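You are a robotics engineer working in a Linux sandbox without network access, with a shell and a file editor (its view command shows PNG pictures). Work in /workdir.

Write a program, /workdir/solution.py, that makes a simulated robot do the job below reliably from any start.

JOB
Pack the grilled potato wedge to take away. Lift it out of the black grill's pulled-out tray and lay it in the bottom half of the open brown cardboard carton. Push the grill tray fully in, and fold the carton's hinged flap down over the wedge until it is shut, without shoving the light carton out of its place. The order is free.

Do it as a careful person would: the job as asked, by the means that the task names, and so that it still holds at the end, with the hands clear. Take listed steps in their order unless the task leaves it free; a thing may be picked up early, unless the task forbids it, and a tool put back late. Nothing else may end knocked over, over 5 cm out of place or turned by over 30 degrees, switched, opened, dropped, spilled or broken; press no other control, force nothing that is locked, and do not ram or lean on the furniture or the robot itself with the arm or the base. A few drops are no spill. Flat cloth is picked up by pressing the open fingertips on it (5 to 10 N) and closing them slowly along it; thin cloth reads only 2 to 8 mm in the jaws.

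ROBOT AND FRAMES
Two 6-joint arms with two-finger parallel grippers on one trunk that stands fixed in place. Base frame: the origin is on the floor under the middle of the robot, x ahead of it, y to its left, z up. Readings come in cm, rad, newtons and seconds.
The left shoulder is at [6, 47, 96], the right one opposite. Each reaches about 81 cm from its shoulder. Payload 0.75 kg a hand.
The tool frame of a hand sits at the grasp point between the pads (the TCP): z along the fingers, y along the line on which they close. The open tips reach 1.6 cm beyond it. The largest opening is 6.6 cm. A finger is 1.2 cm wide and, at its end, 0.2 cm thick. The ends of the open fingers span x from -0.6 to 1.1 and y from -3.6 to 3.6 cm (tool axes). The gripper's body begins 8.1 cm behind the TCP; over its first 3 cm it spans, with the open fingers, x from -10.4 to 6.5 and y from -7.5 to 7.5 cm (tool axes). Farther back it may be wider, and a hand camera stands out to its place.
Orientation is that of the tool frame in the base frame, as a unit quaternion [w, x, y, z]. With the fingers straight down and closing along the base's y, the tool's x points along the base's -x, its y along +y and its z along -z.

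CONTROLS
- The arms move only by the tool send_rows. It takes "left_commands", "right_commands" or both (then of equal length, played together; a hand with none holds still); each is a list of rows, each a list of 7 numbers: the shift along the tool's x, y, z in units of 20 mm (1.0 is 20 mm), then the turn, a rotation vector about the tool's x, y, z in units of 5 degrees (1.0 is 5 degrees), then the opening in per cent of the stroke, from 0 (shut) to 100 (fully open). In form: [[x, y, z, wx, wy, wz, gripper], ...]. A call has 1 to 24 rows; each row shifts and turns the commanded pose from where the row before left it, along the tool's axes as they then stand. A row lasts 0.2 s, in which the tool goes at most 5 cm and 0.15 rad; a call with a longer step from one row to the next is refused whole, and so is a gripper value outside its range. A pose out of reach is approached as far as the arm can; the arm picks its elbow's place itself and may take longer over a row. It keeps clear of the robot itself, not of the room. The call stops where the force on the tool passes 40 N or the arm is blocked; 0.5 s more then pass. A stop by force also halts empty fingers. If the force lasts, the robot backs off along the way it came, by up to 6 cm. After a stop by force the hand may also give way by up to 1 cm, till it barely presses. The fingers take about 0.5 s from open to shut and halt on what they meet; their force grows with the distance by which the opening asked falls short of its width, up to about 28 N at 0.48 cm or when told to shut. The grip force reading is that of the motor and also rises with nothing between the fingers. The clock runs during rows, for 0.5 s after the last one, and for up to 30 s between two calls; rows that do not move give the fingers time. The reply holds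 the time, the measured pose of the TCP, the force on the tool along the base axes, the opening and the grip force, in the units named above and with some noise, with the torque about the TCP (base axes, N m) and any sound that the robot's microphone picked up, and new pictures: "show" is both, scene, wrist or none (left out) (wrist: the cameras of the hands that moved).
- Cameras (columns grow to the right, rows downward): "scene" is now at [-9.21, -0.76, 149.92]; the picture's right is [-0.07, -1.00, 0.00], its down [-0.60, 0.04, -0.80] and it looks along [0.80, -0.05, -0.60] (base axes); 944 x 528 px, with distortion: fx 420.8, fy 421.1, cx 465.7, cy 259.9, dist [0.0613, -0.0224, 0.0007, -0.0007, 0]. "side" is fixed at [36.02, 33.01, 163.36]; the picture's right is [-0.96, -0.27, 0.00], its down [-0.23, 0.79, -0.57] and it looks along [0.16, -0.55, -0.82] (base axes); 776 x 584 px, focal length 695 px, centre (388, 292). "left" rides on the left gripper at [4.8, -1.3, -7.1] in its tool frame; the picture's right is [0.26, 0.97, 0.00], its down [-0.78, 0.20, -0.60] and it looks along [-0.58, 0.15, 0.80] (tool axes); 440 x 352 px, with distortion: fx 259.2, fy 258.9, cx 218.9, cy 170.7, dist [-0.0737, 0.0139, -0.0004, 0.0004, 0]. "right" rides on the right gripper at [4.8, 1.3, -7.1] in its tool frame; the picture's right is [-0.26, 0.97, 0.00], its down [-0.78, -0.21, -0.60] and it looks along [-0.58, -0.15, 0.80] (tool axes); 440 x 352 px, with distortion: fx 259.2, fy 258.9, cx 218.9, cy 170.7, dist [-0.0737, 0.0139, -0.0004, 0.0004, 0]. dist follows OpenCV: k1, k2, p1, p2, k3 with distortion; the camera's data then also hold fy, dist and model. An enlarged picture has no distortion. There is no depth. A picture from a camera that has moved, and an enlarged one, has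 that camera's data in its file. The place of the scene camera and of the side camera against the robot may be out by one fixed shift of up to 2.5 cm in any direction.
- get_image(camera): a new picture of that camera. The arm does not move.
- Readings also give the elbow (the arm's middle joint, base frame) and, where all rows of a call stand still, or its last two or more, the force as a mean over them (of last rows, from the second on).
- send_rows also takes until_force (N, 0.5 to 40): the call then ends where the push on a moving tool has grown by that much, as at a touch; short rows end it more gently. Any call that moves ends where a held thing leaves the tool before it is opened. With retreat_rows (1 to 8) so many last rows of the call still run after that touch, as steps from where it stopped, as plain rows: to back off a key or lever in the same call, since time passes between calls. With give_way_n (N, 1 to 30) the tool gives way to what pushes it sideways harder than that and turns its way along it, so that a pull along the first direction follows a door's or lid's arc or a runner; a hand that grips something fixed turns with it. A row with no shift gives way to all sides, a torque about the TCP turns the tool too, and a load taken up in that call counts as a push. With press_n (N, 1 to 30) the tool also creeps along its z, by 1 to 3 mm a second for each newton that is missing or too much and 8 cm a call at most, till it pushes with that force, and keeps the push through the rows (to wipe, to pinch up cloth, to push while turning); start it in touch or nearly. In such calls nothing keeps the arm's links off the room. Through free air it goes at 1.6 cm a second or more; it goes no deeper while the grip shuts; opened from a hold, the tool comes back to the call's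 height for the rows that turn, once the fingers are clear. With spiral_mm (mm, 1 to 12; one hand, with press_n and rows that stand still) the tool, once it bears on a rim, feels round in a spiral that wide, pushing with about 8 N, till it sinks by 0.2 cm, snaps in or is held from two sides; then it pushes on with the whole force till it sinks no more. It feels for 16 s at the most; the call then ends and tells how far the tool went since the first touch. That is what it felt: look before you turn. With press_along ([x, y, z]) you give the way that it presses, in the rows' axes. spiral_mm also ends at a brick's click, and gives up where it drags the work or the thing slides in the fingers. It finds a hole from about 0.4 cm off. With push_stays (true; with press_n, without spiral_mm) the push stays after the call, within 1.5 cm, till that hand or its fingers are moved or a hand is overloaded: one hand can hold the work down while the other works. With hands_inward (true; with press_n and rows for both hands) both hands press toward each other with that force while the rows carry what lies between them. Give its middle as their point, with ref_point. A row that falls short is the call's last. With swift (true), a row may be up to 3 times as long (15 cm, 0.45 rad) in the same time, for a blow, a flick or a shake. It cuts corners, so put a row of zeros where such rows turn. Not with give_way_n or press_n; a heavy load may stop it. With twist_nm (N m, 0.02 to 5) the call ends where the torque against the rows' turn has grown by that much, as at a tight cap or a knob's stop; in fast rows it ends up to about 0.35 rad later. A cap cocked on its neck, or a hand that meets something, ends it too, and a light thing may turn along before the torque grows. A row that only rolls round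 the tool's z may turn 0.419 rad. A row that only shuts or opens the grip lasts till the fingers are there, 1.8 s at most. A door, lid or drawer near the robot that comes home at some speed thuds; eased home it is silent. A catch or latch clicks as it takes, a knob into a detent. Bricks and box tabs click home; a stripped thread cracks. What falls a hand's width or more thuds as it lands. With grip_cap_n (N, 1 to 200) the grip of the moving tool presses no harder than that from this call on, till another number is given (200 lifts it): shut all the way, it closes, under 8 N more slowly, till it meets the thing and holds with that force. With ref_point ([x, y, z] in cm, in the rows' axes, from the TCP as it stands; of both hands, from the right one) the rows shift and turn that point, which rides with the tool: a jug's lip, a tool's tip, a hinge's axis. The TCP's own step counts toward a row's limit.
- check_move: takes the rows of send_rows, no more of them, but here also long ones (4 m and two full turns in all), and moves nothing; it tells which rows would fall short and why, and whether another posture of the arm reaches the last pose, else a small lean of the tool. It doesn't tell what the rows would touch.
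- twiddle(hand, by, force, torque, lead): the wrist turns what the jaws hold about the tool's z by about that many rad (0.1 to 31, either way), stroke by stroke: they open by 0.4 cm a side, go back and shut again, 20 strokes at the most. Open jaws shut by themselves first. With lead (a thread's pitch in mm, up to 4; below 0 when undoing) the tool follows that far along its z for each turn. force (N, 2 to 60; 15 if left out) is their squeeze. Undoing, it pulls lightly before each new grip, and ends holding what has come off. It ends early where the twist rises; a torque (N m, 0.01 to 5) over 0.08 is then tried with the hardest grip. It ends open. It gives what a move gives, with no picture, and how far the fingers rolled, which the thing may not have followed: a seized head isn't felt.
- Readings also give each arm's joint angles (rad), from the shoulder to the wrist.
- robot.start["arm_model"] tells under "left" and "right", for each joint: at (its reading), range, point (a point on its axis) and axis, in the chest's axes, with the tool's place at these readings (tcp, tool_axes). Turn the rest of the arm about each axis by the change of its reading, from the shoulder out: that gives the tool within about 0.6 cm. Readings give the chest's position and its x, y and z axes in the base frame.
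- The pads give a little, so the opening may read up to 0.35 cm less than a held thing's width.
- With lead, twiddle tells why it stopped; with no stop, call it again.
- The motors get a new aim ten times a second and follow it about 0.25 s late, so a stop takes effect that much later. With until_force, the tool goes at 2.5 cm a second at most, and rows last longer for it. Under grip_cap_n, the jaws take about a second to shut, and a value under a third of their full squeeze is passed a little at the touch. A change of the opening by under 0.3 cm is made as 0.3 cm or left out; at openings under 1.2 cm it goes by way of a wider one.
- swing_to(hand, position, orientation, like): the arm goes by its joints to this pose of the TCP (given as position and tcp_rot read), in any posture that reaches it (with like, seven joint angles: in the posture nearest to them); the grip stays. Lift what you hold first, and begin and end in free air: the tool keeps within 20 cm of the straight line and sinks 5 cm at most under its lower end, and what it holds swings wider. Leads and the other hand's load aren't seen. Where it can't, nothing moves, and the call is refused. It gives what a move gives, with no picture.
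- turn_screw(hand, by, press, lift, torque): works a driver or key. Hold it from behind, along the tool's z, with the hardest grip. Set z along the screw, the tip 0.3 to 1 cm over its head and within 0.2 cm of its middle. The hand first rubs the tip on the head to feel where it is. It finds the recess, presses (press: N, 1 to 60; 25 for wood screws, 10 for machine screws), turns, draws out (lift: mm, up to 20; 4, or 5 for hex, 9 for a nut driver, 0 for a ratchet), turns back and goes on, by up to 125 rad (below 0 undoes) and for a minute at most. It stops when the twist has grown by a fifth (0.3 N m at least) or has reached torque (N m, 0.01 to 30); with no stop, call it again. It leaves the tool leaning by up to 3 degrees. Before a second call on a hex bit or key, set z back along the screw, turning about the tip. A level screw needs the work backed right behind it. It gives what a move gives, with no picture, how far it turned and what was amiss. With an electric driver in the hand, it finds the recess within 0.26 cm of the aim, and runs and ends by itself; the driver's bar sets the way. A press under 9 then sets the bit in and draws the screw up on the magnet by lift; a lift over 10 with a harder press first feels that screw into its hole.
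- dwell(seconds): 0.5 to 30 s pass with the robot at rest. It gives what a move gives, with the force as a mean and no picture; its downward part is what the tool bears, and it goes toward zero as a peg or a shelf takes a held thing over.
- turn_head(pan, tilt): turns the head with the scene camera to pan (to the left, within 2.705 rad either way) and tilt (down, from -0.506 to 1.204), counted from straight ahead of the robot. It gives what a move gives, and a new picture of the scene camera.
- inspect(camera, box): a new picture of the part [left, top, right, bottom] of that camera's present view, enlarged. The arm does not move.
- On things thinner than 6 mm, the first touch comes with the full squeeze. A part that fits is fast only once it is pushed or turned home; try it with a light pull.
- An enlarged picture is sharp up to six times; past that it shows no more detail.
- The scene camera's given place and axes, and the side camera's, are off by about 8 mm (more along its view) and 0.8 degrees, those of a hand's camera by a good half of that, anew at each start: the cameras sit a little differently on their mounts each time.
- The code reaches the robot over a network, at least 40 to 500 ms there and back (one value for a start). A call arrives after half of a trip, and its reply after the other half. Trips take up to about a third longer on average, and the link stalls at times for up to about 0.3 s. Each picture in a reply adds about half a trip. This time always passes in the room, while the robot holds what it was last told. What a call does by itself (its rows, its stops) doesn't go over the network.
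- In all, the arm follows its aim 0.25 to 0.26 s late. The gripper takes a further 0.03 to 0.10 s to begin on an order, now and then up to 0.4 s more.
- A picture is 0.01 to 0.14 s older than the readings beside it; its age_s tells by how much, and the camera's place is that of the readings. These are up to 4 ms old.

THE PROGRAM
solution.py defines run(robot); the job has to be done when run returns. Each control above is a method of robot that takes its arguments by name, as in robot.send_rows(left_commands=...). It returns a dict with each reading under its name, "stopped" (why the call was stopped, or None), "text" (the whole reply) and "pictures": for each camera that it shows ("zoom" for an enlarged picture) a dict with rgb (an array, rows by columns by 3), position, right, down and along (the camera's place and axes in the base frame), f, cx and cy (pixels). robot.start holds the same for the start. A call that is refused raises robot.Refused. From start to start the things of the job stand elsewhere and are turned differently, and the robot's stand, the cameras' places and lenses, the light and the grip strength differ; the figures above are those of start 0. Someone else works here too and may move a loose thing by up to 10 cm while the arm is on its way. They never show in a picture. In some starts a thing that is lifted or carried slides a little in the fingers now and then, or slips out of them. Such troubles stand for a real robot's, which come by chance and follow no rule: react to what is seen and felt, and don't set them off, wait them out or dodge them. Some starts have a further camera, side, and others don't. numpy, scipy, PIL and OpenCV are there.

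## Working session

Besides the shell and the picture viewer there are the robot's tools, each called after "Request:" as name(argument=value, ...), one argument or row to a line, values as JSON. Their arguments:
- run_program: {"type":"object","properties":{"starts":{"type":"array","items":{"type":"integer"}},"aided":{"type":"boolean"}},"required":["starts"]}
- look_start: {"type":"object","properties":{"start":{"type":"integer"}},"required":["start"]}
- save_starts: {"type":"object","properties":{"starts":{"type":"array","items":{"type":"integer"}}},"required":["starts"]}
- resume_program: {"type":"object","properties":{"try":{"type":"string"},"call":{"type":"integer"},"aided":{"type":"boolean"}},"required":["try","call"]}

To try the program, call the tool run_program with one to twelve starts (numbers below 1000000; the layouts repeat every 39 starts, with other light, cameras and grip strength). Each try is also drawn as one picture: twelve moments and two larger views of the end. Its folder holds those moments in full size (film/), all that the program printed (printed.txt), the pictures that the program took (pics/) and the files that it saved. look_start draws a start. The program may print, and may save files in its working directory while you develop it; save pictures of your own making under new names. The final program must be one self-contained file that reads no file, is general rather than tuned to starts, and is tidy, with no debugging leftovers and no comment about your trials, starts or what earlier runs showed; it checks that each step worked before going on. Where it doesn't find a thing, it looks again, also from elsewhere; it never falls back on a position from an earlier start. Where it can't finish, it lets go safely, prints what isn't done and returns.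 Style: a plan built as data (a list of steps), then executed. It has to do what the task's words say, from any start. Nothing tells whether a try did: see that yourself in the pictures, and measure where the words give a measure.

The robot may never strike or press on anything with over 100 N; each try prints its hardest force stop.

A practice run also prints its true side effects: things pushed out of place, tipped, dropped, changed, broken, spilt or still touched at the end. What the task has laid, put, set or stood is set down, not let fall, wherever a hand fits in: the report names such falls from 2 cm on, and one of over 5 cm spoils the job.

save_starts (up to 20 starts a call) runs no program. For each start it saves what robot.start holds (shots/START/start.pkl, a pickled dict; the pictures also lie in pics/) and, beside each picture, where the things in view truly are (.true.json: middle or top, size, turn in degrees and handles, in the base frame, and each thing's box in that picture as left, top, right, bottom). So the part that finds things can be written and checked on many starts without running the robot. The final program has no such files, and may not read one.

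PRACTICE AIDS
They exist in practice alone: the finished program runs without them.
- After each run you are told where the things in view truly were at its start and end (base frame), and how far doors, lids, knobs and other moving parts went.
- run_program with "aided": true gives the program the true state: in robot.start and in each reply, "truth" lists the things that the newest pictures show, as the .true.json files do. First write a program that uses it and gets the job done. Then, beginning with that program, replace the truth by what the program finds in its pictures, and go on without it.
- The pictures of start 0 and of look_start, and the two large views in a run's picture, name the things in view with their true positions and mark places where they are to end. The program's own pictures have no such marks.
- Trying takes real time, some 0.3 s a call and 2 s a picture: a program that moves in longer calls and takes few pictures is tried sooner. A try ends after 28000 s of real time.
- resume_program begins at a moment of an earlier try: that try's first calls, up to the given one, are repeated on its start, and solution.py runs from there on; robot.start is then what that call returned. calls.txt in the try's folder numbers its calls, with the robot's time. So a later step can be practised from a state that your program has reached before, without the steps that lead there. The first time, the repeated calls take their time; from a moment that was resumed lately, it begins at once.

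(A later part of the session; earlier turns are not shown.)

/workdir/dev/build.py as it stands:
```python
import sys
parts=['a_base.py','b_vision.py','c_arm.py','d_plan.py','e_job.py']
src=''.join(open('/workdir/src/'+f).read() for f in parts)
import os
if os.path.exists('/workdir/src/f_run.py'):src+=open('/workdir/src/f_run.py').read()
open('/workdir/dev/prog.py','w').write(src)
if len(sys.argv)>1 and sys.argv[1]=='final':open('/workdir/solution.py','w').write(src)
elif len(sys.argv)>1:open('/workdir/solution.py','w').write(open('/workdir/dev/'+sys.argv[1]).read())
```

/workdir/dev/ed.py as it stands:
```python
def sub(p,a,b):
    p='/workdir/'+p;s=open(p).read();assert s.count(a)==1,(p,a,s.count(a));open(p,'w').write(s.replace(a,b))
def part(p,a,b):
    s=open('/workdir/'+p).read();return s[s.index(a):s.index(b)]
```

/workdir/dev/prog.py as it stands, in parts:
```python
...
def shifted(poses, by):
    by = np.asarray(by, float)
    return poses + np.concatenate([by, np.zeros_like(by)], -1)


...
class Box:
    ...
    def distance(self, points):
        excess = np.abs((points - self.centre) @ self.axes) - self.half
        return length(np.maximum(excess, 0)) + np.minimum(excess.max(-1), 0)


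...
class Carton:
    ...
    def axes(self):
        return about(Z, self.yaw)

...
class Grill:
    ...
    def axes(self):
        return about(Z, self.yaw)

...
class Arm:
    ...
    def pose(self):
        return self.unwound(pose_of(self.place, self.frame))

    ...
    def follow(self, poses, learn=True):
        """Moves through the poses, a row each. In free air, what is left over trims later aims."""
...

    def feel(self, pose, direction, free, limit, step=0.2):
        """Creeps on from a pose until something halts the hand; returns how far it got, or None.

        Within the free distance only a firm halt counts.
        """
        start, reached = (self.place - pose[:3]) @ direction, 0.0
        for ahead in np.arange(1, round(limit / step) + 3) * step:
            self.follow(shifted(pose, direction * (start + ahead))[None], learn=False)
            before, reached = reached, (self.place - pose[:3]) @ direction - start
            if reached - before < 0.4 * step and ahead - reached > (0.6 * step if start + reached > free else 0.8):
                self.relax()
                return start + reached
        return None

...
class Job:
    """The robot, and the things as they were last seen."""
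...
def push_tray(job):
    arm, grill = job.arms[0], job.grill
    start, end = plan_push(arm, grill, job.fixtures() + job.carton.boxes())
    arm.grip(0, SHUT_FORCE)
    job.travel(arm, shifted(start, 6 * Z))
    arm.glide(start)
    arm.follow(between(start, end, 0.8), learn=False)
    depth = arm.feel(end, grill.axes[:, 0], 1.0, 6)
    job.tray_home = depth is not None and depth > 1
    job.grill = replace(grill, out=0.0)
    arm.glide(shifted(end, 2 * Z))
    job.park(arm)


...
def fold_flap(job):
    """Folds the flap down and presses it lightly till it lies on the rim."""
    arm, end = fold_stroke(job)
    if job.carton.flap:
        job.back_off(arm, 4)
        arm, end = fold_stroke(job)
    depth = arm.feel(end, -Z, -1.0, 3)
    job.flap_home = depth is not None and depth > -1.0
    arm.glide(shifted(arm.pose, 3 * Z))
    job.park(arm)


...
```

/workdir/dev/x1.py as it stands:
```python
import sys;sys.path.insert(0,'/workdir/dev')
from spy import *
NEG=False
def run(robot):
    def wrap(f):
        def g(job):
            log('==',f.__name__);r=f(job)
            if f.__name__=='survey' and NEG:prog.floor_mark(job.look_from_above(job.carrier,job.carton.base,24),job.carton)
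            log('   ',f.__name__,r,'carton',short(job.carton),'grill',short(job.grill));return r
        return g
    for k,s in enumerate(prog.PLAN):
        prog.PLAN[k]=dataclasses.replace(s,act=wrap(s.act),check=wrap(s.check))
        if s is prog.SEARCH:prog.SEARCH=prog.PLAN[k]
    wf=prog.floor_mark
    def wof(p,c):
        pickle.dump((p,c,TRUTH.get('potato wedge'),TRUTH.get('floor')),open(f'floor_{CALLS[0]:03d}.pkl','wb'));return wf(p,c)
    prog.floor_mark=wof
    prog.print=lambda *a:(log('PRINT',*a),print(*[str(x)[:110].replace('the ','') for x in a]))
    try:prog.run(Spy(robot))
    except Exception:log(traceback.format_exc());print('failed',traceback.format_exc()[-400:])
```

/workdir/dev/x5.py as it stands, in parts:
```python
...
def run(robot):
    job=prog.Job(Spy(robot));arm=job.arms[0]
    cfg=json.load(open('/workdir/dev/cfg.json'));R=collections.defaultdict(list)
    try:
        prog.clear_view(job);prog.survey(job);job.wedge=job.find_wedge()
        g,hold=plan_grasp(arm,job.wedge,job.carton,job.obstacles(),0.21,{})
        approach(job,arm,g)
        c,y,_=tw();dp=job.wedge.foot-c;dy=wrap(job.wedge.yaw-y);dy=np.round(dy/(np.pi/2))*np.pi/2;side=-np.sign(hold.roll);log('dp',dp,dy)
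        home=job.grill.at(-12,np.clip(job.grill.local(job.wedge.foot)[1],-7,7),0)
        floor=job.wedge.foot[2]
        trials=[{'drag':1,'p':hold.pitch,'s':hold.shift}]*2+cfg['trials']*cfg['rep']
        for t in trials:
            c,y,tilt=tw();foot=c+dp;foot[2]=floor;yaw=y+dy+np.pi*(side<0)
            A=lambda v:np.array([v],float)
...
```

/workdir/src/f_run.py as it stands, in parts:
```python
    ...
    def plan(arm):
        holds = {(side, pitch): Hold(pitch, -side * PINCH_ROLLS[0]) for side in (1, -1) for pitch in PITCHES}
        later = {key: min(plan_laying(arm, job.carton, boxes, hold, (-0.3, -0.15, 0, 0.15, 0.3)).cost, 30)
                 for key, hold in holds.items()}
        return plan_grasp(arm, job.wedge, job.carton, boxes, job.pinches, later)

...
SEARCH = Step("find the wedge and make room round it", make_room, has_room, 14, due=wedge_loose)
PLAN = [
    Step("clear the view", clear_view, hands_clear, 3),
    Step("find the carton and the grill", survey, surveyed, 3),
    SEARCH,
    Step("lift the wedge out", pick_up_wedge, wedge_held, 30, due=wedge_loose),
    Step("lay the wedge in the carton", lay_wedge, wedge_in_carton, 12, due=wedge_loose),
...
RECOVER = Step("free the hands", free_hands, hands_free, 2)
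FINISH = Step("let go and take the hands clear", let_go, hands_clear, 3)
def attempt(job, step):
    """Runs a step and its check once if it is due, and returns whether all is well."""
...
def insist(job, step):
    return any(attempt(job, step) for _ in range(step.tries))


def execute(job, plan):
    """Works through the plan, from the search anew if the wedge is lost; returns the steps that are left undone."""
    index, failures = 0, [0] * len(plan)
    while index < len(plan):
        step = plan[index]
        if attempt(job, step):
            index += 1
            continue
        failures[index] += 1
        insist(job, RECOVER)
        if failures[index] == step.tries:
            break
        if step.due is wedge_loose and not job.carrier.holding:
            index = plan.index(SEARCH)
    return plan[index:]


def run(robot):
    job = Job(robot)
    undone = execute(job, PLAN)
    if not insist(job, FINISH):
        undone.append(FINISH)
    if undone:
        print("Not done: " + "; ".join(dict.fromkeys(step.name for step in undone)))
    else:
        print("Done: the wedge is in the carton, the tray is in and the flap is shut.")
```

Request:
run_program(
  starts=[23,26],
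  aided=true,
)

```text
start 23: the program ran to its end; ended at 26 s after 19 calls; force stops 0; side effects: none; picture: runs/036_start23/film.png
truly, at the start (base frame, cm): potato wedge middle [44.0, -34.3, 82.7], turned 154.0 degrees; burger box top [40.3, 1.8, 80.2], turned 125.0 degrees; grill tray middle [40.2, -35.2, 82.2], slid to 17.0 (shut 0.0, open 19.0); burger box lid middle [31.1, -4.7, 89.0], turned to 110.2 degrees (shut 0.0, open 165.0); burger box middle [40.3, 1.8, 81.8], turned 125.0 degrees; white cheese piece middle [38.0, 20.0, 81.5], turned -90.0 degrees; pail lid middle [65.8, 13.4, 95.9], turned -90.0 degrees; waffle iron lid middle [63.2, -3.5, 86.5], turned to -0.0 degrees (shut 0.0, open 84.0); olive tongs arm middle [64.7, 18.5, 88.8], turned to -0.0 degrees (shut 0.0, open 7.0); waffle iron middle [62.8, -3.5, 83.0], turned -90.0 degrees
truly, at the end (base frame, cm): potato wedge middle [44.0, -34.3, 82.7], turned 154.0 degrees; burger box top [40.3, 1.8, 80.2], turned 125.0 degrees; grill tray middle [40.2, -35.2, 82.2], slid to 17.0 (shut 0.0, open 19.0); burger box lid middle [31.1, -4.7, 89.0], turned to 110.2 degrees (shut 0.0, open 165.0); burger box middle [40.3, 1.8, 81.8], turned 125.0 degrees; white cheese piece middle [38.0, 20.0, 81.5], turned -90.0 degrees; waffle iron lid middle [63.2, -3.5, 86.5], turned to -0.0 degrees (shut 0.0, open 84.0); baking tray middle [53.5, 77.5, 96.2], turned 0.0 degrees; waffle iron middle [62.8, -3.5, 83.0], turned -90.0 degrees; pail lid middle [65.8, 13.4, 95.9], turned -90.0 degrees; roast peppers jar middle [62.2, 74.0, 136.6], turned -20.0 degrees
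truly, parts that move: grill tray slides from 0 (shut) to 190 (open) mm: 170 at the start, 170 to 170 on the way, 170 at the end; burger box lid turns from 0 (shut) to 165 (open) degrees: 110.2 at the start, 110.2 to 110.2 on the way, 110.2 at the end; waffle iron lid turns from 0 (shut) to 84 (open) degrees: -0 at the start, -0 to -0 on the way, -0 at the end; olive tongs arm turns from 0 (shut) to 7 (open) degrees: -0 at the start, -0 to -0 on the way, -0 at the end; grill switch turns from -26 (shut) to 26 (open) degrees: -26 at the start, -26 to -26 on the way, -26 at the end
failed 
  File "/workdir/dev/spy.py", line 36, in g
    try:r=f(*a,**k)
          ~^^^^^^^^
  File "/workdir/dev/prog.py", line 1020, in plan_grasp
    roll = PINCH_ROLLS[lost % len(PINCH_ROLLS)]
           ~~~~~~~~~~~^^^^^^^^^^^^^^^^^^^^^^^^^
TypeError: tuple indices must be integers or slices, not float

start 26: the program ran to its end; ended at 31 s after 24 calls; force stops 0; side effects: none; picture: runs/036_start26/film.png
truly, at the start (base frame, cm): potato wedge middle [38.7, -35.3, 82.7], turned 70.0 degrees; burger box top [37.5, 7.0, 80.2], turned -82.0 degrees; grill tray middle [40.2, -35.2, 82.2], slid to 17.0 (shut 0.0, open 19.0); burger box lid middle [48.7, 8.7, 89.0], turned to 110.2 degrees (shut 0.0, open 165.0); burger box middle [37.5, 7.0, 81.8], turned -82.0 degrees; white cheese piece middle [38.0, 20.0, 81.5], turned -90.0 degrees; party grill middle [61.5, -34.0, 84.6], turned -86.0 degrees; pail lid middle [65.8, 13.4, 95.9], turned -90.0 degrees; waffle iron lid middle [63.2, -3.5, 86.5], turned to -0.0 degrees (shut 0.0, open 84.0); waffle iron middle [62.8, -3.5, 83.0], turned -90.0 degrees; olive tongs arm middle [64.7, 18.5, 88.8], turned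 to -0.0 degrees (shut 0.0, open 7.0); olive tongs middle [66.6, 20.4, 90.7], turned -85.0 degrees; olives pail middle [66.0, 16.8, 87.5], turned -28.0 degrees
truly, at the end (base frame, cm): potato wedge middle [38.7, -35.3, 82.7], turned 70.0 degrees; burger box top [37.5, 7.0, 80.2], turned -82.0 degrees; grill tray middle [40.2, -35.2, 82.2], slid to 17.0 (shut 0.0, open 19.0); burger box lid middle [48.7, 8.7, 89.0], turned to 110.2 degrees (shut 0.0, open 165.0); burger box middle [37.5, 7.0, 81.8], turned -82.0 degrees; white cheese piece middle [38.0, 20.0, 81.5], turned -90.0 degrees; mince toast middle [43.0, 77.0, 97.8], turned -20.0 degrees; glass plate middle [43.0, 77.0, 96.7], turned -90.0 degrees; waffle iron lid middle [63.2, -3.5, 86.5], turned to -0.0 degrees (shut 0.0, open 84.0); pail lid middle [65.8, 13.4, 95.9], turned -90.0 degrees; waffle iron middle [62.8, -3.5, 83.0], turned -90.0 degrees; capers jar middle [54.8, 77.0, 136.4], turned 10.0 degrees; baking tray middle [53.5, 77.5, 96.2], turned 0.0 degrees; roast peppers jar middle [62.2, 74.0, 136.6], turned -20.0 degrees
truly, parts that move: grill tray slides from 0 (shut) to 190 (open) mm: 170 at the start, 170 to 170 on the way, 170 at the end; burger box lid turns from 0 (shut) to 165 (open) degrees: 110.2 at the start, 110.2 to 110.2 on the way, 110.2 at the end; waffle iron lid turns from 0 (shut) to 84 (open) degrees: -0 at the start, -0 to -0 on the way, -0 at the end; olive tongs arm turns from 0 (shut) to 7 (open) degrees: -0 at the start, -0 to -0 on the way, -0 at the end; grill switch turns from -26 (shut) to 26 (open) degrees: -26 at the start, -26 to -26 on the way, -26 at the end
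failed 
  File "/workdir/dev/spy.py", line 36, in g
    try:r=f(*a,**k)
          ~^^^^^^^^
  File "/workdir/dev/prog.py", line 1020, in plan_grasp
    roll = PINCH_ROLLS[lost % len(PINCH_ROLLS)]
           ~~~~~~~~~~~^^^^^^^^^^^^^^^^^^^^^^^^^
TypeError: tuple indices must be integers or slices, not float
```

```bash
cd /workdir && sed -i 's/job.obstacles(),0.21,{})/job.obstacles(),0,{})/' dev/x5.py && python3 dev/build.py x5.py
```

```text
(no output)
```

Request:
run_program(
  starts=[23,26],
  aided=true,
)

```text
start 23: the program ran to its end; ended at 442 s after 380 calls; force stops 0; side effects: potato wedge is still touched; picture: runs/037_start23/film.png
truly, at the start (base frame, cm): potato wedge middle [44.0, -34.3, 82.7], turned 154.0 degrees; burger box top [40.3, 1.8, 80.2], turned 125.0 degrees; grill tray middle [40.2, -35.2, 82.2], slid to 17.0 (shut 0.0, open 19.0); burger box lid middle [31.1, -4.7, 89.0], turned to 110.2 degrees (shut 0.0, open 165.0); burger box middle [40.3, 1.8, 81.8], turned 125.0 degrees; white cheese piece middle [38.0, 20.0, 81.5], turned -90.0 degrees; pail lid middle [65.8, 13.4, 95.9], turned -90.0 degrees; waffle iron lid middle [63.2, -3.5, 86.5], turned to -0.0 degrees (shut 0.0, open 84.0); olive tongs arm middle [64.7, 18.5, 88.8], turned to -0.0 degrees (shut 0.0, open 7.0); waffle iron middle [62.8, -3.5, 83.0], turned -90.0 degrees
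truly, at the end (base frame, cm): potato wedge middle [38.3, -32.9, 82.7], turned -179.0 degrees; burger box top [40.3, 1.8, 80.2], turned 125.0 degrees; grill tray middle [42.9, -35.0, 82.2], slid to 14.32 (shut 0.0, open 19.0); burger box lid middle [31.1, -4.7, 89.0], turned to 110.2 degrees (shut 0.0, open 165.0); party grill middle [61.5, -34.0, 84.6], turned -86.0 degrees; grill plug middle [31.6, -15.5, 59.3], turned -157.0 degrees; grill cord middle [55.2, -38.6, 58.5]; burger box middle [40.3, 1.8, 81.8], turned 125.0 degrees; waffle iron lid middle [63.2, -3.5, 86.5], turned to -0.0 degrees (shut 0.0, open 84.0); waffle iron middle [62.8, -3.5, 83.0], turned -90.0 degrees; white cheese piece middle [38.0, 20.0, 81.5], turned -90.0 degrees; baking tray middle [53.5, 77.5, 96.2], turned 0.0 degrees; waffle iron plug middle [33.8, -1.5, 55.1], turned 115.0 degrees; roast peppers jar middle [62.2, 74.0, 136.6], turned -20.0 degrees
truly, parts that move: grill tray slides from 0 (shut) to 190 (open) mm: 170 at the start, 112.4 to 170.7 on the way, 143.2 at the end; burger box lid turns from 0 (shut) to 165 (open) degrees: 110.2 at the start, 110.2 to 110.2 on the way, 110.2 at the end; waffle iron lid turns from 0 (shut) to 84 (open) degrees: -0 at the start, -0 to -0 on the way, -0 at the end; olive tongs arm turns from 0 (shut) to 7 (open) degrees: -0 at the start, -0 to -0 on the way, -0 at the end; grill switch turns from -26 (shut) to 26 (open) degrees: -26 at the start, -26 to -26 on the way, -26 at the end
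failed rog.py", line 851, in follow
    self.send(rows[first:first + 24])
    ~~~~~~~~~^^^^^^^^^^^^^^^^^^^^^^^^
  File "/workdir/dev/prog.py", line 816, in send
    raise Setback(f"the {self.side} arm was stopped: {reply['stopped'] or 'out of reach'}")
prog.Setback: the right arm was stopped: out of reach

{drag:1,p:0.0,s:0.0} 133d 137d
{r:0.0,press:1.0,keep:1} 170L 166L
{r:-0.06,press:1.0,keep:1} 163L 163L
{r:-0.12,press:1.0,keep:1} 163L 163L
{r:0.06,press:1.0,keep:1} 155L 159dL
{r:-0.06,press:1.0,keep:1,c:2} 166L 163L
{r:-0.06,press:1.0,keep:1,p:0.3} 159dL 159L
{r:0.0,press:1.0,keep:1,p:0.3,c:2} 200M 248L
{r:-0.06,press:1.6,keep:1,c:2.5} 170L 166L
{r:0.0} 166M 166dM
{r:0.23} 133M

start 26: the program ran to its end; ended at 583 s after 535 calls; force stops 0; side effects: none; picture: runs/037_start26/film.png
truly, at the start (base frame, cm): potato wedge middle [38.7, -35.3, 82.7], turned 70.0 degrees; burger box top [37.5, 7.0, 80.2], turned -82.0 degrees; grill tray middle [40.2, -35.2, 82.2], slid to 17.0 (shut 0.0, open 19.0); burger box lid middle [48.7, 8.7, 89.0], turned to 110.2 degrees (shut 0.0, open 165.0); burger box middle [37.5, 7.0, 81.8], turned -82.0 degrees; white cheese piece middle [38.0, 20.0, 81.5], turned -90.0 degrees; party grill middle [61.5, -34.0, 84.6], turned -86.0 degrees; pail lid middle [65.8, 13.4, 95.9], turned -90.0 degrees; waffle iron lid middle [63.2, -3.5, 86.5], turned to -0.0 degrees (shut 0.0, open 84.0); waffle iron middle [62.8, -3.5, 83.0], turned -90.0 degrees; olive tongs arm middle [64.7, 18.5, 88.8], turned to -0.0 degrees (shut 0.0, open 7.0); olive tongs middle [66.6, 20.4, 90.7], turned -85.0 degrees; olives pail middle [66.0, 16.8, 87.5], turned -28.0 degrees
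truly, at the end (base frame, cm): potato wedge middle [38.1, -36.0, 82.7], turned 85.0 degrees; burger box top [37.5, 7.0, 80.2], turned -82.0 degrees; grill tray middle [43.7, -35.0, 82.2], slid to 13.51 (shut 0.0, open 19.0); burger box lid middle [48.7, 8.7, 89.0], turned to 110.2 degrees (shut 0.0, open 165.0); party grill middle [61.5, -34.0, 84.6], turned -86.0 degrees; grill cord middle [55.2, -38.6, 58.5]; grill plug middle [31.6, -15.5, 59.3], turned -157.0 degrees; mince toast middle [43.0, 77.0, 97.8], turned -20.0 degrees; glass plate middle [43.0, 77.0, 96.7], turned -90.0 degrees; waffle iron lid middle [63.2, -3.5, 86.5], turned to -0.0 degrees (shut 0.0, open 84.0); waffle iron middle [62.8, -3.5, 83.0], turned -90.0 degrees; white cheese piece middle [38.0, 20.0, 81.5], turned -90.0 degrees; burger box middle [37.5, 7.0, 81.8], turned -82.0 degrees; capers jar middle [54.8, 77.0, 136.4], turned 10.0 degrees; baking tray middle [53.5, 77.5, 96.2], turned 0.0 degrees; roast peppers jar middle [62.2, 74.0, 136.6], turned -20.0 degrees
truly, parts that move: grill tray slides from 0 (shut) to 190 (open) mm: 170 at the start, 106.3 to 170 on the way, 135.1 at the end; burger box lid turns from 0 (shut) to 165 (open) degrees: 110.2 at the start, 110.2 to 110.2 on the way, 110.2 at the end; waffle iron lid turns from 0 (shut) to 84 (open) degrees: -0 at the start, -0 to -0 on the way, -0 at the end; olive tongs arm turns from 0 (shut) to 7 (open) degrees: -0 at the start, -0 to -0 on the way, -0 at the end; grill switch turns from -26 (shut) to 26 (open) degrees: -26 at the start, -26 to -26 on the way, -26 at the end
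{drag:1,p:0.0,s:0.0} 136d 136d
{r:0.0,press:1.0,keep:1} 168L 160L 164L
{r:-0.06,press:1.0,keep:1} 164L 164dL 164L
{r:-0.12,press:1.0,keep:1} 164L 160L 160L
{r:0.06,press:1.0,keep:1} 156L 156L 156L
{r:-0.06,press:1.0,keep:1,c:2} 168L 164L 164L
{r:-0.06,press:1.0,keep:1,p:0.3} 160L 164L 160dL
{r:0.0,press:1.0,keep:1,p:0.3,c:2} 160L 160L 160L
{r:-0.06,press:1.6,keep:1,c:2.5} 168dM 168L 168dL
{r:0.0} 164L 164dM 168L
{r:0.23} 136L 133L 133L
```

```bash
cd /workdir && python3 - <<'E'
import sys;sys.path.insert(0,'dev')
from ed import *
C,F='src/c_arm.py','src/f_run.py'
sub(C,'''    def feel(self, pose, direction, free, limit, step=0.2):
        """Creeps on from a pose until something halts the hand; returns how far it got, or None.

        Within the free distance only a firm halt counts.
        """
        start, reached = (self.place - pose[:3]) @ direction, 0.0
        for ahead in np.arange(1, round(limit / step) + 3) * step:
            self.follow(shifted(pose, direction * (start + ahead))[None], learn=False)
            before, reached = reached, (self.place - pose[:3]) @ direction - start
            if reached - before < 0.4 * step and ahead - reached > (0.6 * step if start + reached > free else 0.8):
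''','''    def feel(self, pose, direction, free, limit, halts=1, lag=0.12, step=0.2):
        """Creeps on from a pose until something halts the hand; returns how far it got, or None.

        The hand has to stand still for so many steps and trail its aim by the lag, or by more within the free distance.
        """
        start, reached, stood = (self.place - pose[:3]) @ direction, 0.0, 0
        for ahead in np.arange(1, round(limit / step) + 3) * step:
            self.follow(shifted(pose, direction * (start + ahead))[None], learn=False)
            before, reached = reached, (self.place - pose[:3]) @ direction - start
            stood = stood + 1 if reached - before < 0.4 * step else 0
            if stood >= halts and ahead - reached > (lag if start + reached > free else 0.8):
''')
sub(F,"depth = arm.feel(end, grill.axes[:, 0], 1.0, 6)","depth = arm.feel(end, grill.axes[:, 0], 1.0, 6, halts=2, lag=0.3)")
sub(F,"depth = arm.feel(end, -Z, -1.0, 3)","depth = arm.feel(end, -Z, -1.0, 3.5, halts=2, lag=0.45)")
E
python3 dev/build.py x1.py; awk 'length>120' dev/prog.py; for s in 4 8 10 12 23 25 26 28; do echo $s $(awk '/== push_tray/{exit} {print}' runs/035_start$s/log.txt | grep -o "tray.now=[0-9.]*" | tr '\n' ' '); awk '/== push_tray/,/> feel/' runs/035_start$s/log.txt | tail -5 | cut -c1-120; done
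```

```text
4 tray.now=17.0 tray.now=16.9 tray.now=16.89 tray.now=16.88
  #93 142.1 r n1 [ 40.44 -38.52  82.8 ] F [-14.  -4.   2.] w 0.0 2.3    tray.now=0.11
  #94 143.2 r n1 [ 40.53 -38.51  82.81] F [-15.  -4.   3.] w 0.0 2.3    tray.now=-0.0
  #95 144.1 r n1 [ 40.54 -38.52  82.81] F [-21.  -2.   5.] w 0.0 2.2  
  #96 145.1 r n1 [ 40.5  -38.48  82.79] F [-3. -2. -1.] w 0.0 2.4  
> feel 2.81 [0.1s]
8 tray.now=17.0 tray.now=16.94 tray.now=16.93
  #94 125.4 r n1 [ 45.62 -36.    82.63] F [-15.  -4.   2.] w 0.0 17.6    tray.now=0.09
  #95 126.3 r n1 [ 45.73 -36.01  82.61] F [-19.  -4.   3.] w 0.0 16.9    tray.now=-0.0
  #96 127.1 r n1 [ 45.74 -36.    82.57] F [-23.  -4.   4.] w 0.0 17.5  
  #97 128.0 r n1 [ 45.65 -35.92  82.58] F [-10.  -3.  -0.] w 0.0 17.5  
> feel 2.86 [0.1s]
10 tray.now=17.0 tray.now=16.91 tray.now=16.78 tray.now=16.7 tray.now=16.69 tray.now=16.68 tray.now=16.66 tray.now=16.65
  #122 165.0 r n1 [ 40.67 -35.15  82.79] F [-13.  -2.   4.] w 0.0 6.2    tray.now=0.25
  #123 165.8 r n1 [ 40.89 -35.14  82.78] F [-14.  -4.   3.] w 0.0 6.2  ['heard: thud']  tray.now=-0.0
  #124 166.6 r n1 [ 40.9  -35.14  82.78] F [-16.  -2.   3.] w 0.0 6.3  
  #125 167.3 r n1 [ 40.87 -35.16  82.76] F [ 3.  0. -3.] w 0.0 5.9  
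> feel 2.99 [0.1s]
12 tray.now=17.0 tray.now=16.93 tray.now=16.92 tray.now=16.91 tray.now=16.92 tray.now=16.91 tray.now=16.85
  #113 167.8 r n1 [ 40.6  -36.06  82.82] F [-14.  -2.   2.] w 0.0 13.3    tray.now=0.12
  #114 168.9 r n1 [ 40.72 -36.05  82.83] F [-18.  -4.   4.] w 0.0 13.5    tray.now=-0.0
  #115 169.8 r n1 [ 40.72 -36.06  82.82] F [-19.  -5.   5.] w 0.0 13.6  
  #116 170.9 r n1 [ 40.68 -36.01  82.81] F [0. 1. 0.] w 0.0 13.2  
> feel 1.49 [0.0s]
23 tray.now=17.0 tray.now=16.99 tray.now=16.98 tray.now=16.91
  #120 158.9 r n1 [ 45.42 -33.81  82.96] F [-14.  -4.   1.] w 0.07 0.0    tray.now=0.12
  #121 159.7 r n1 [ 45.57 -33.81  82.95] F [-15.  -4.   3.] w 0.07 0.4    tray.now=-0.0
  #122 160.5 r n1 [ 45.58 -33.82  82.94] F [-21.  -6.   6.] w 0.07 0.4  
  #123 161.3 r n1 [ 45.54 -33.67  82.86] F [5. 3. 2.] w 0.07 0.8  
> feel 2.57 [0.1s]
25 tray.now=17.0 tray.now=16.98 tray.now=16.97 tray.now=16.98 tray.now=16.87 tray.now=16.86
  #125 157.4 r n1 [ 45.46 -34.55  82.78] F [-13.  -3.   3.] w 0.0 0.0    tray.now=0.08
  #126 158.2 r n1 [ 45.56 -34.52  82.77] F [-17.  -4.   5.] w 0.0 0.0    tray.now=-0.0
  #127 159.0 r n1 [ 45.57 -34.52  82.76] F [-22.  -5.   8.] w 0.0 0.0  
  #128 159.8 r n1 [ 45.54 -34.47  82.75] F [7. 4. 1.] w 0.0 0.1  
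> feel 2.77 [0.1s]
26 tray.now=17.0 tray.now=16.95 tray.now=16.93 tray.now=16.92 tray.now=16.91 tray.now=16.89 tray.now=16.79 tray.now=16.78 tray.now=16.77 tray.now=16.68 tray.now=16.66 tray.now=16.64 tray.now=16.6 tray.now=16.47 tray.now=16.46 tray.now=16.39 tray.now=16.38 tray.now=16.37 tray.now=16.36 tray.now=16.3 tray.now=16.29 tray.now=16.28 tray.now=16.26 tray.now=16.28
  #285 337.2 r n1 [ 45.39 -33.12  82.42] F [-15.  -6.   2.] w 0.0 26.3    tray.now=0.24
  #286 338.0 r n1 [ 45.57 -33.1   82.42] F [-16.  -5.   2.] w 0.0 26.0    tray.now=0.03
  #287 338.8 r n1 [ 45.61 -33.09  82.42] F [-20.  -7.   4.] w 0.0 26.2    tray.now=-0.0
  #288 339.5 r n1 [ 45.57 -32.96  82.37] F [8. 2. 0.] w 0.0 25.9  
> feel 3.27 [0.1s]
28 tray.now=17.0 tray.now=16.97 tray.now=16.96 tray.now=16.97 tray.now=16.96 tray.now=16.89 tray.now=16.9 tray.now=16.91 tray.now=16.81 tray.now=16.79 tray.now=16.8 tray.now=16.74 tray.now=16.7 tray.now=16.71 tray.now=16.67
  #243 367.1 r n1 [ 50.59 -35.19  82.66] F [-18.  -2.   2.] w 0.03 0.0    tray.now=0.09
  #244 368.1 r n1 [ 50.67 -35.15  82.65] F [-20.  -4.   3.] w 0.03 0.1    tray.now=-0.0
  #245 369.0 r n1 [ 50.67 -35.15  82.65] F [-26.  -4.   6.] w 0.03 0.1  
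  #246 370.0 r n1 [ 50.58 -35.07  82.55] F [10.  4.  1.] w 0.03 0.1  
> feel 2.94 [0.1s]
```

```bash
cd /workdir && python3 - <<'E'
import re,glob
for f in sorted(glob.glob('runs/0[23][0-9]*/log.txt')):
    t=open(f).read()
    m=re.search(r'== push_tray.*?> feel (\S+).*?tray_travel \((\S+), (\S+)\)',t,re.S)
    if not m:continue
    s=re.search(r'surveyed True carton Carton\(\[(.*?)\], (.*?), (.*?)\) grill Grill\(\[(.*?)\], (.*?), (.*?)\)',t)
    g2=re.search(r'tray_in True.*?Grill\(\[(.*?)\], (.*?), (.*?)\)',t)
    c=re.search(r'calibrate right (.*)',t)
    ft=re.search(r'floor.top=\[(.*?)\]',t)
    if s:print(f[5:16],m[1],m[2],m[3],'|',s[4],s[5],s[6],'|',g2 and g2[1],'| c',s[1],'|',ft and ft[1],'|',c[1].split('] [')[1])
E
```

```text
Traceback (most recent call last):
  File "<stdin>", line 10, in <module>
TypeError: 'NoneType' object is not subscriptable
```

```bash
cd /workdir && python3 - <<'E'
import re,glob
for f in sorted(glob.glob('runs/0[23][0-9]*/log.txt')):
    t=open(f).read()
    m=re.search(r'== push_tray.*?> feel (\S+).*?tray_travel \((\S+), (\S+)\)',t,re.S)
    if not m:continue
    s=re.search(r'surveyed True carton Carton\(\[(.*?)\], (.*?), (.*?)\) grill Grill\(\[(.*?)\], (.*?), (.*?)\)',t)
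    g2=re.search(r'tray_in True.*?Grill\(\[(.*?)\], (.*?), (.*?)\)',t)
    c=re.search(r'calibrate right (.*)',t)
    ft=re.search(r'floor.top=\[(.*?)\]',t)
    if s and c:print(f[5:16],m[1],m[2],m[3],'|',s[4],s[6],'|',g2 and g2[1][:6],'| c',s[1],'|',ft and ft[1],'|',c[1].split('] [')[1])
E
```

```text
023_start10 3.00 0.80 0.24 |  43.74 -33.12  77.83 16.90 |  43.76 | c 27.95 -7.61 77.86 | 28.1, -9.0, 80.2 | -0.46  1.5  -1.77]
023_start11 2.48 -1.60 0.27 |  49.22 -36.28  78.06 17.10 |  49.24 | c 40.56  2.86 78.07 | 40.1, 4.3, 80.2 | -0.02 -1.52 -1.47]
023_start13 1.95 0.80 0.24 |  44.88 -39.78  78.65 17.00 |  44.88 | c  32.8  -10.96  78.7  | 31.9, -10.7, 80.2 |  0.58 -1.02 -0.7 ]
023_start14 3.06 -1.60 0.28 |  47.58 -34.14  79.37 17.00 |  47.64 | c 35.7  -1.37 79.38 | 36.8, -2.1, 80.2 | -1.13  0.67 -0.44]
023_start15 2.11 -1.60 0.23 |  60.66 -34.5   79.02 17.80 |  60.66 | c 44.58  5.13 78.97 | 43.5, 4.6, 80.2 |  1.43 -0.14 -0.52]
023_start7/ 3.42 -1.50 0.29 |  42.24 -36.44  78.13 16.80 |  42.32 | c 28.8  -7.75 78.34 | 30.4, -6.2, 80.2 | -0.13 -1.21 -0.78]
024_start16 2.52 -1.60 0.28 |  50.16 -35.36  78.21 17.20 |  50.24 | c 37.71  6.37 78.32 | 36.5, 6.9, 80.2 |  1.32 -1.14 -0.95]
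024_start17 3.24 -1.60 0.24 |  52.56 -33.78  78.84 17.30 |  52.62 | c 46.83 -3.13 78.88 | 47.9, -3.9, 80.2 | -0.9  -0.15 -0.69]
024_start19 2.13 -1.60 0.25 |  50.72 -34.02  81.18 17.50 |  50.72 | c 36.5  -4.24 81.14 | 35.3, -5.4, 80.2 | 0.42 1.43 1.  ]
024_start43 2.18 -1.50 0.26 |  44.82 -42.02  79.54 17.20 |  44.9  | c 36.14 -5.58 79.64 | 36.3, -3.4, 80.2 |  0.51 -2.08 -0.23]
024_start48 2.12 -1.50 0.26 |  44.44 -36.6   79.28 17.20 |  44.46 | c 35.28  5.49 79.19 | 35.4, 6.9, 80.2 | -0.31 -0.83 -0.48]
025_start1/ 3.49 -1.60 0.21 |  54.32 -33.3   80.63 17.30 |  54.34 | c 45.24 -0.78 80.61 | 44.3, -1.5, 80.2 | 1.06 0.65 0.6 ]
025_start18 3.64 -1.60 0.24 |  58.9  -33.02  78.39 17.30 |  58.92 | c 43.63 -2.64 78.52 | 43.1, -4.2, 80.2 |  0.91  1.15 -1.05]
025_start5/ 2.56 -1.60 0.25 |  49.38 -35.92  80.15 17.20 |  49.46 | c 34.4  -7.56 80.06 | 33.9, -6.5, 80.2 | -0.17  0.21  0.21]
026_start3/ 1.89 -1.60 0.24 |  46.46 -33.34  78.69 17.00 |  46.48 | c 33.67  7.3  78.7  | 31.7, 5.8, 80.2 |  1.7   0.83 -0.58]
028_start18 3.62 -1.60 0.23 |  58.92 -33.04  78.37 17.30 |  58.9  | c 43.64 -2.63 78.52 | 43.1, -4.2, 80.2 |  0.88  1.18 -1.05]
028_start2/ 3.09 -1.60 0.25 |  50.06 -33.42  79.89 17.20 |  50.16 | c 42.73  4.57 79.78 | 41.5, 3.3, 80.2 | 1.69 0.64 0.16]
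028_start8/ 2.89 -1.50 0.27 |  46.72 -36.08  78.64 17.10 |  46.82 | c 33.64 -3.75 78.63 | 36.1, -2.8, 80.2 | -1.79 -0.59 -1.08]
029_start10 3.01 0.80 0.24 |  43.74 -33.1   77.84 16.90 |  43.74 | c 27.94 -7.61 77.87 | 28.1, -9.0, 80.2 | -0.48  1.49 -1.79]
029_start14 3.09 -1.60 0.28 |  47.66 -34.22  79.36 17.00 |  47.64 | c 35.71 -1.37 79.37 | 36.8, -2.1, 80.2 | -1.07  0.64 -0.42]
029_start16 2.53 -1.60 0.27 |  50.16 -35.36  78.25 17.10 |  50.16 | c 37.69  6.37 78.33 | 36.5, 6.9, 80.2 |  1.33 -1.16 -0.97]
029_start6/ 2.85 -1.60 0.24 |  50.08 -35.7   78.16 17.20 |  50.08 | c 35.37 -4.64 78.18 | 34.0, -3.9, 80.2 |  1.56 -0.68 -1.49]
032_start23 2.59 -1.60 0.25 |  48.84 -35.7   80.16 17.10 |  48.88 | c 40.45  0.65 80.15 | 40.3, 1.8, 80.2 | -0.01 -1.14  0.39]
032_start25 2.82 -1.60 0.23 |  48.42 -35.28  79.45 17.10 |  48.5  | c 37.18  7.67 79.44 | 37.6, 8.3, 80.2 | -0.25 -0.83 -0.33]
032_start26 3.26 -1.70 0.23 |  46.98 -33.46  80.13 16.90 |  47.08 | c 35.95  7.18 80.11 | 37.5, 7.0, 80.2 | -1.49  0.04  0.16]
032_start28 2.91 -1.60 0.27 |  54.28 -33.84  80.03 17.60 |  54.26 | c 41.83 -7.27 80.11 | 41.6, -8.1, 80.2 | 0.66 0.68 0.3 ]
035_start10 2.99 -1.60 0.24 |  43.74 -33.12  77.83 16.90 |  43.74 | c 27.95 -7.61 77.86 | 28.1, -9.0, 80.2 | -0.46  1.53 -1.78]
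035_start12 1.49 -1.50 0.29 |  43.24 -37.9   78.56 17.20 |  43.26 | c 28.47  1.83 78.58 | 30.4, 3.8, 80.2 | -1.58 -2.27 -1.27]
035_start23 2.57 -1.60 0.25 |  48.84 -35.7   80.17 17.00 |  48.84 | c 40.44  0.65 80.17 | 40.3, 1.8, 80.2 | -0.05 -1.16  0.37]
035_start25 2.77 -1.60 0.23 |  48.42 -35.28  79.45 17.10 |  48.48 | c 37.19  7.68 79.45 | 37.6, 8.3, 80.2 | -0.31 -0.86 -0.38]
035_start26 3.27 -1.60 0.23 |  46.98 -33.46  80.12 16.90 |  47.16 | c 35.94  7.18 80.11 | 37.5, 7.0, 80.2 | -1.46 -0.49 -0.18]
035_start28 2.94 -1.60 0.25 |  54.28 -34.    80.04 17.60 |  54.24 | c 41.83 -7.27 80.11 | 41.6, -8.1, 80.2 | 0.66 0.66 0.3 ]
035_start4/ 2.81 -1.60 0.25 |  44.34 -35.72  78.97 16.60 |  44.34 | c 36.75 -0.29 79.05 | 36.3, -3.4, 80.2 |  0.51  2.66 -0.48]
035_start8/ 2.86 -1.50 0.27 |  46.74 -36.1   78.64 17.10 |  46.74 | c 33.65 -3.75 78.62 | 36.1, -2.8, 80.2 | -1.83 -0.55 -1.06]
```

```bash
cd /workdir && python3 - <<'E'
import sys;sys.path.insert(0,'dev')
from ed import *
F='src/f_run.py'
sub(F,"depth = arm.feel(end, grill.axes[:, 0], 1.0, 6, halts=2, lag=0.3)\n    job.tray_home = depth is not None and depth > 1\n","depth = arm.feel(end, grill.axes[:, 0], 0.5, 6, halts=2, lag=0.3)\n    job.tray_home = depth is not None and depth > 0.5\n")
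s=open(F).read()
s=s[:s.index('def execute(')]+'''def execute(job, plan):
    """Works through the plan and returns the names of the steps that are left undone.

    A lost wedge sends it back to the search, and nothing is shut before the wedge is packed.
    """
    index, failures, undone = 0, [0] * len(plan), set()
    while index < len(plan):
        step = plan[index]
        if attempt(job, step):
            undone.discard(step.name)
            index += 1
            continue
        undone.add(step.name)
        failures[index] += 1
        insist(job, RECOVER)
        if failures[index] == step.tries:
            if not job.packed:
                break
            index += 1
        elif step.due is wedge_loose and not job.carrier.holding:
            index = plan.index(SEARCH)
    return undone | {step.name for step in plan[index:]}


def run(robot):
    job = Job(robot)
    undone = execute(job, PLAN)
    if not insist(job, FINISH):
        undone.add(FINISH.name)
    if undone:
        print("Not done: " + "; ".join(sorted(undone)))
    else:
        print("Done: the wedge is in the carton, the tray is in and the flap is shut.")
'''
open(F,'w').write(s)
E
python3 dev/build.py final; awk 'length>120' solution.py; python3 -c "import solution"
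```

```text
(no output)
```

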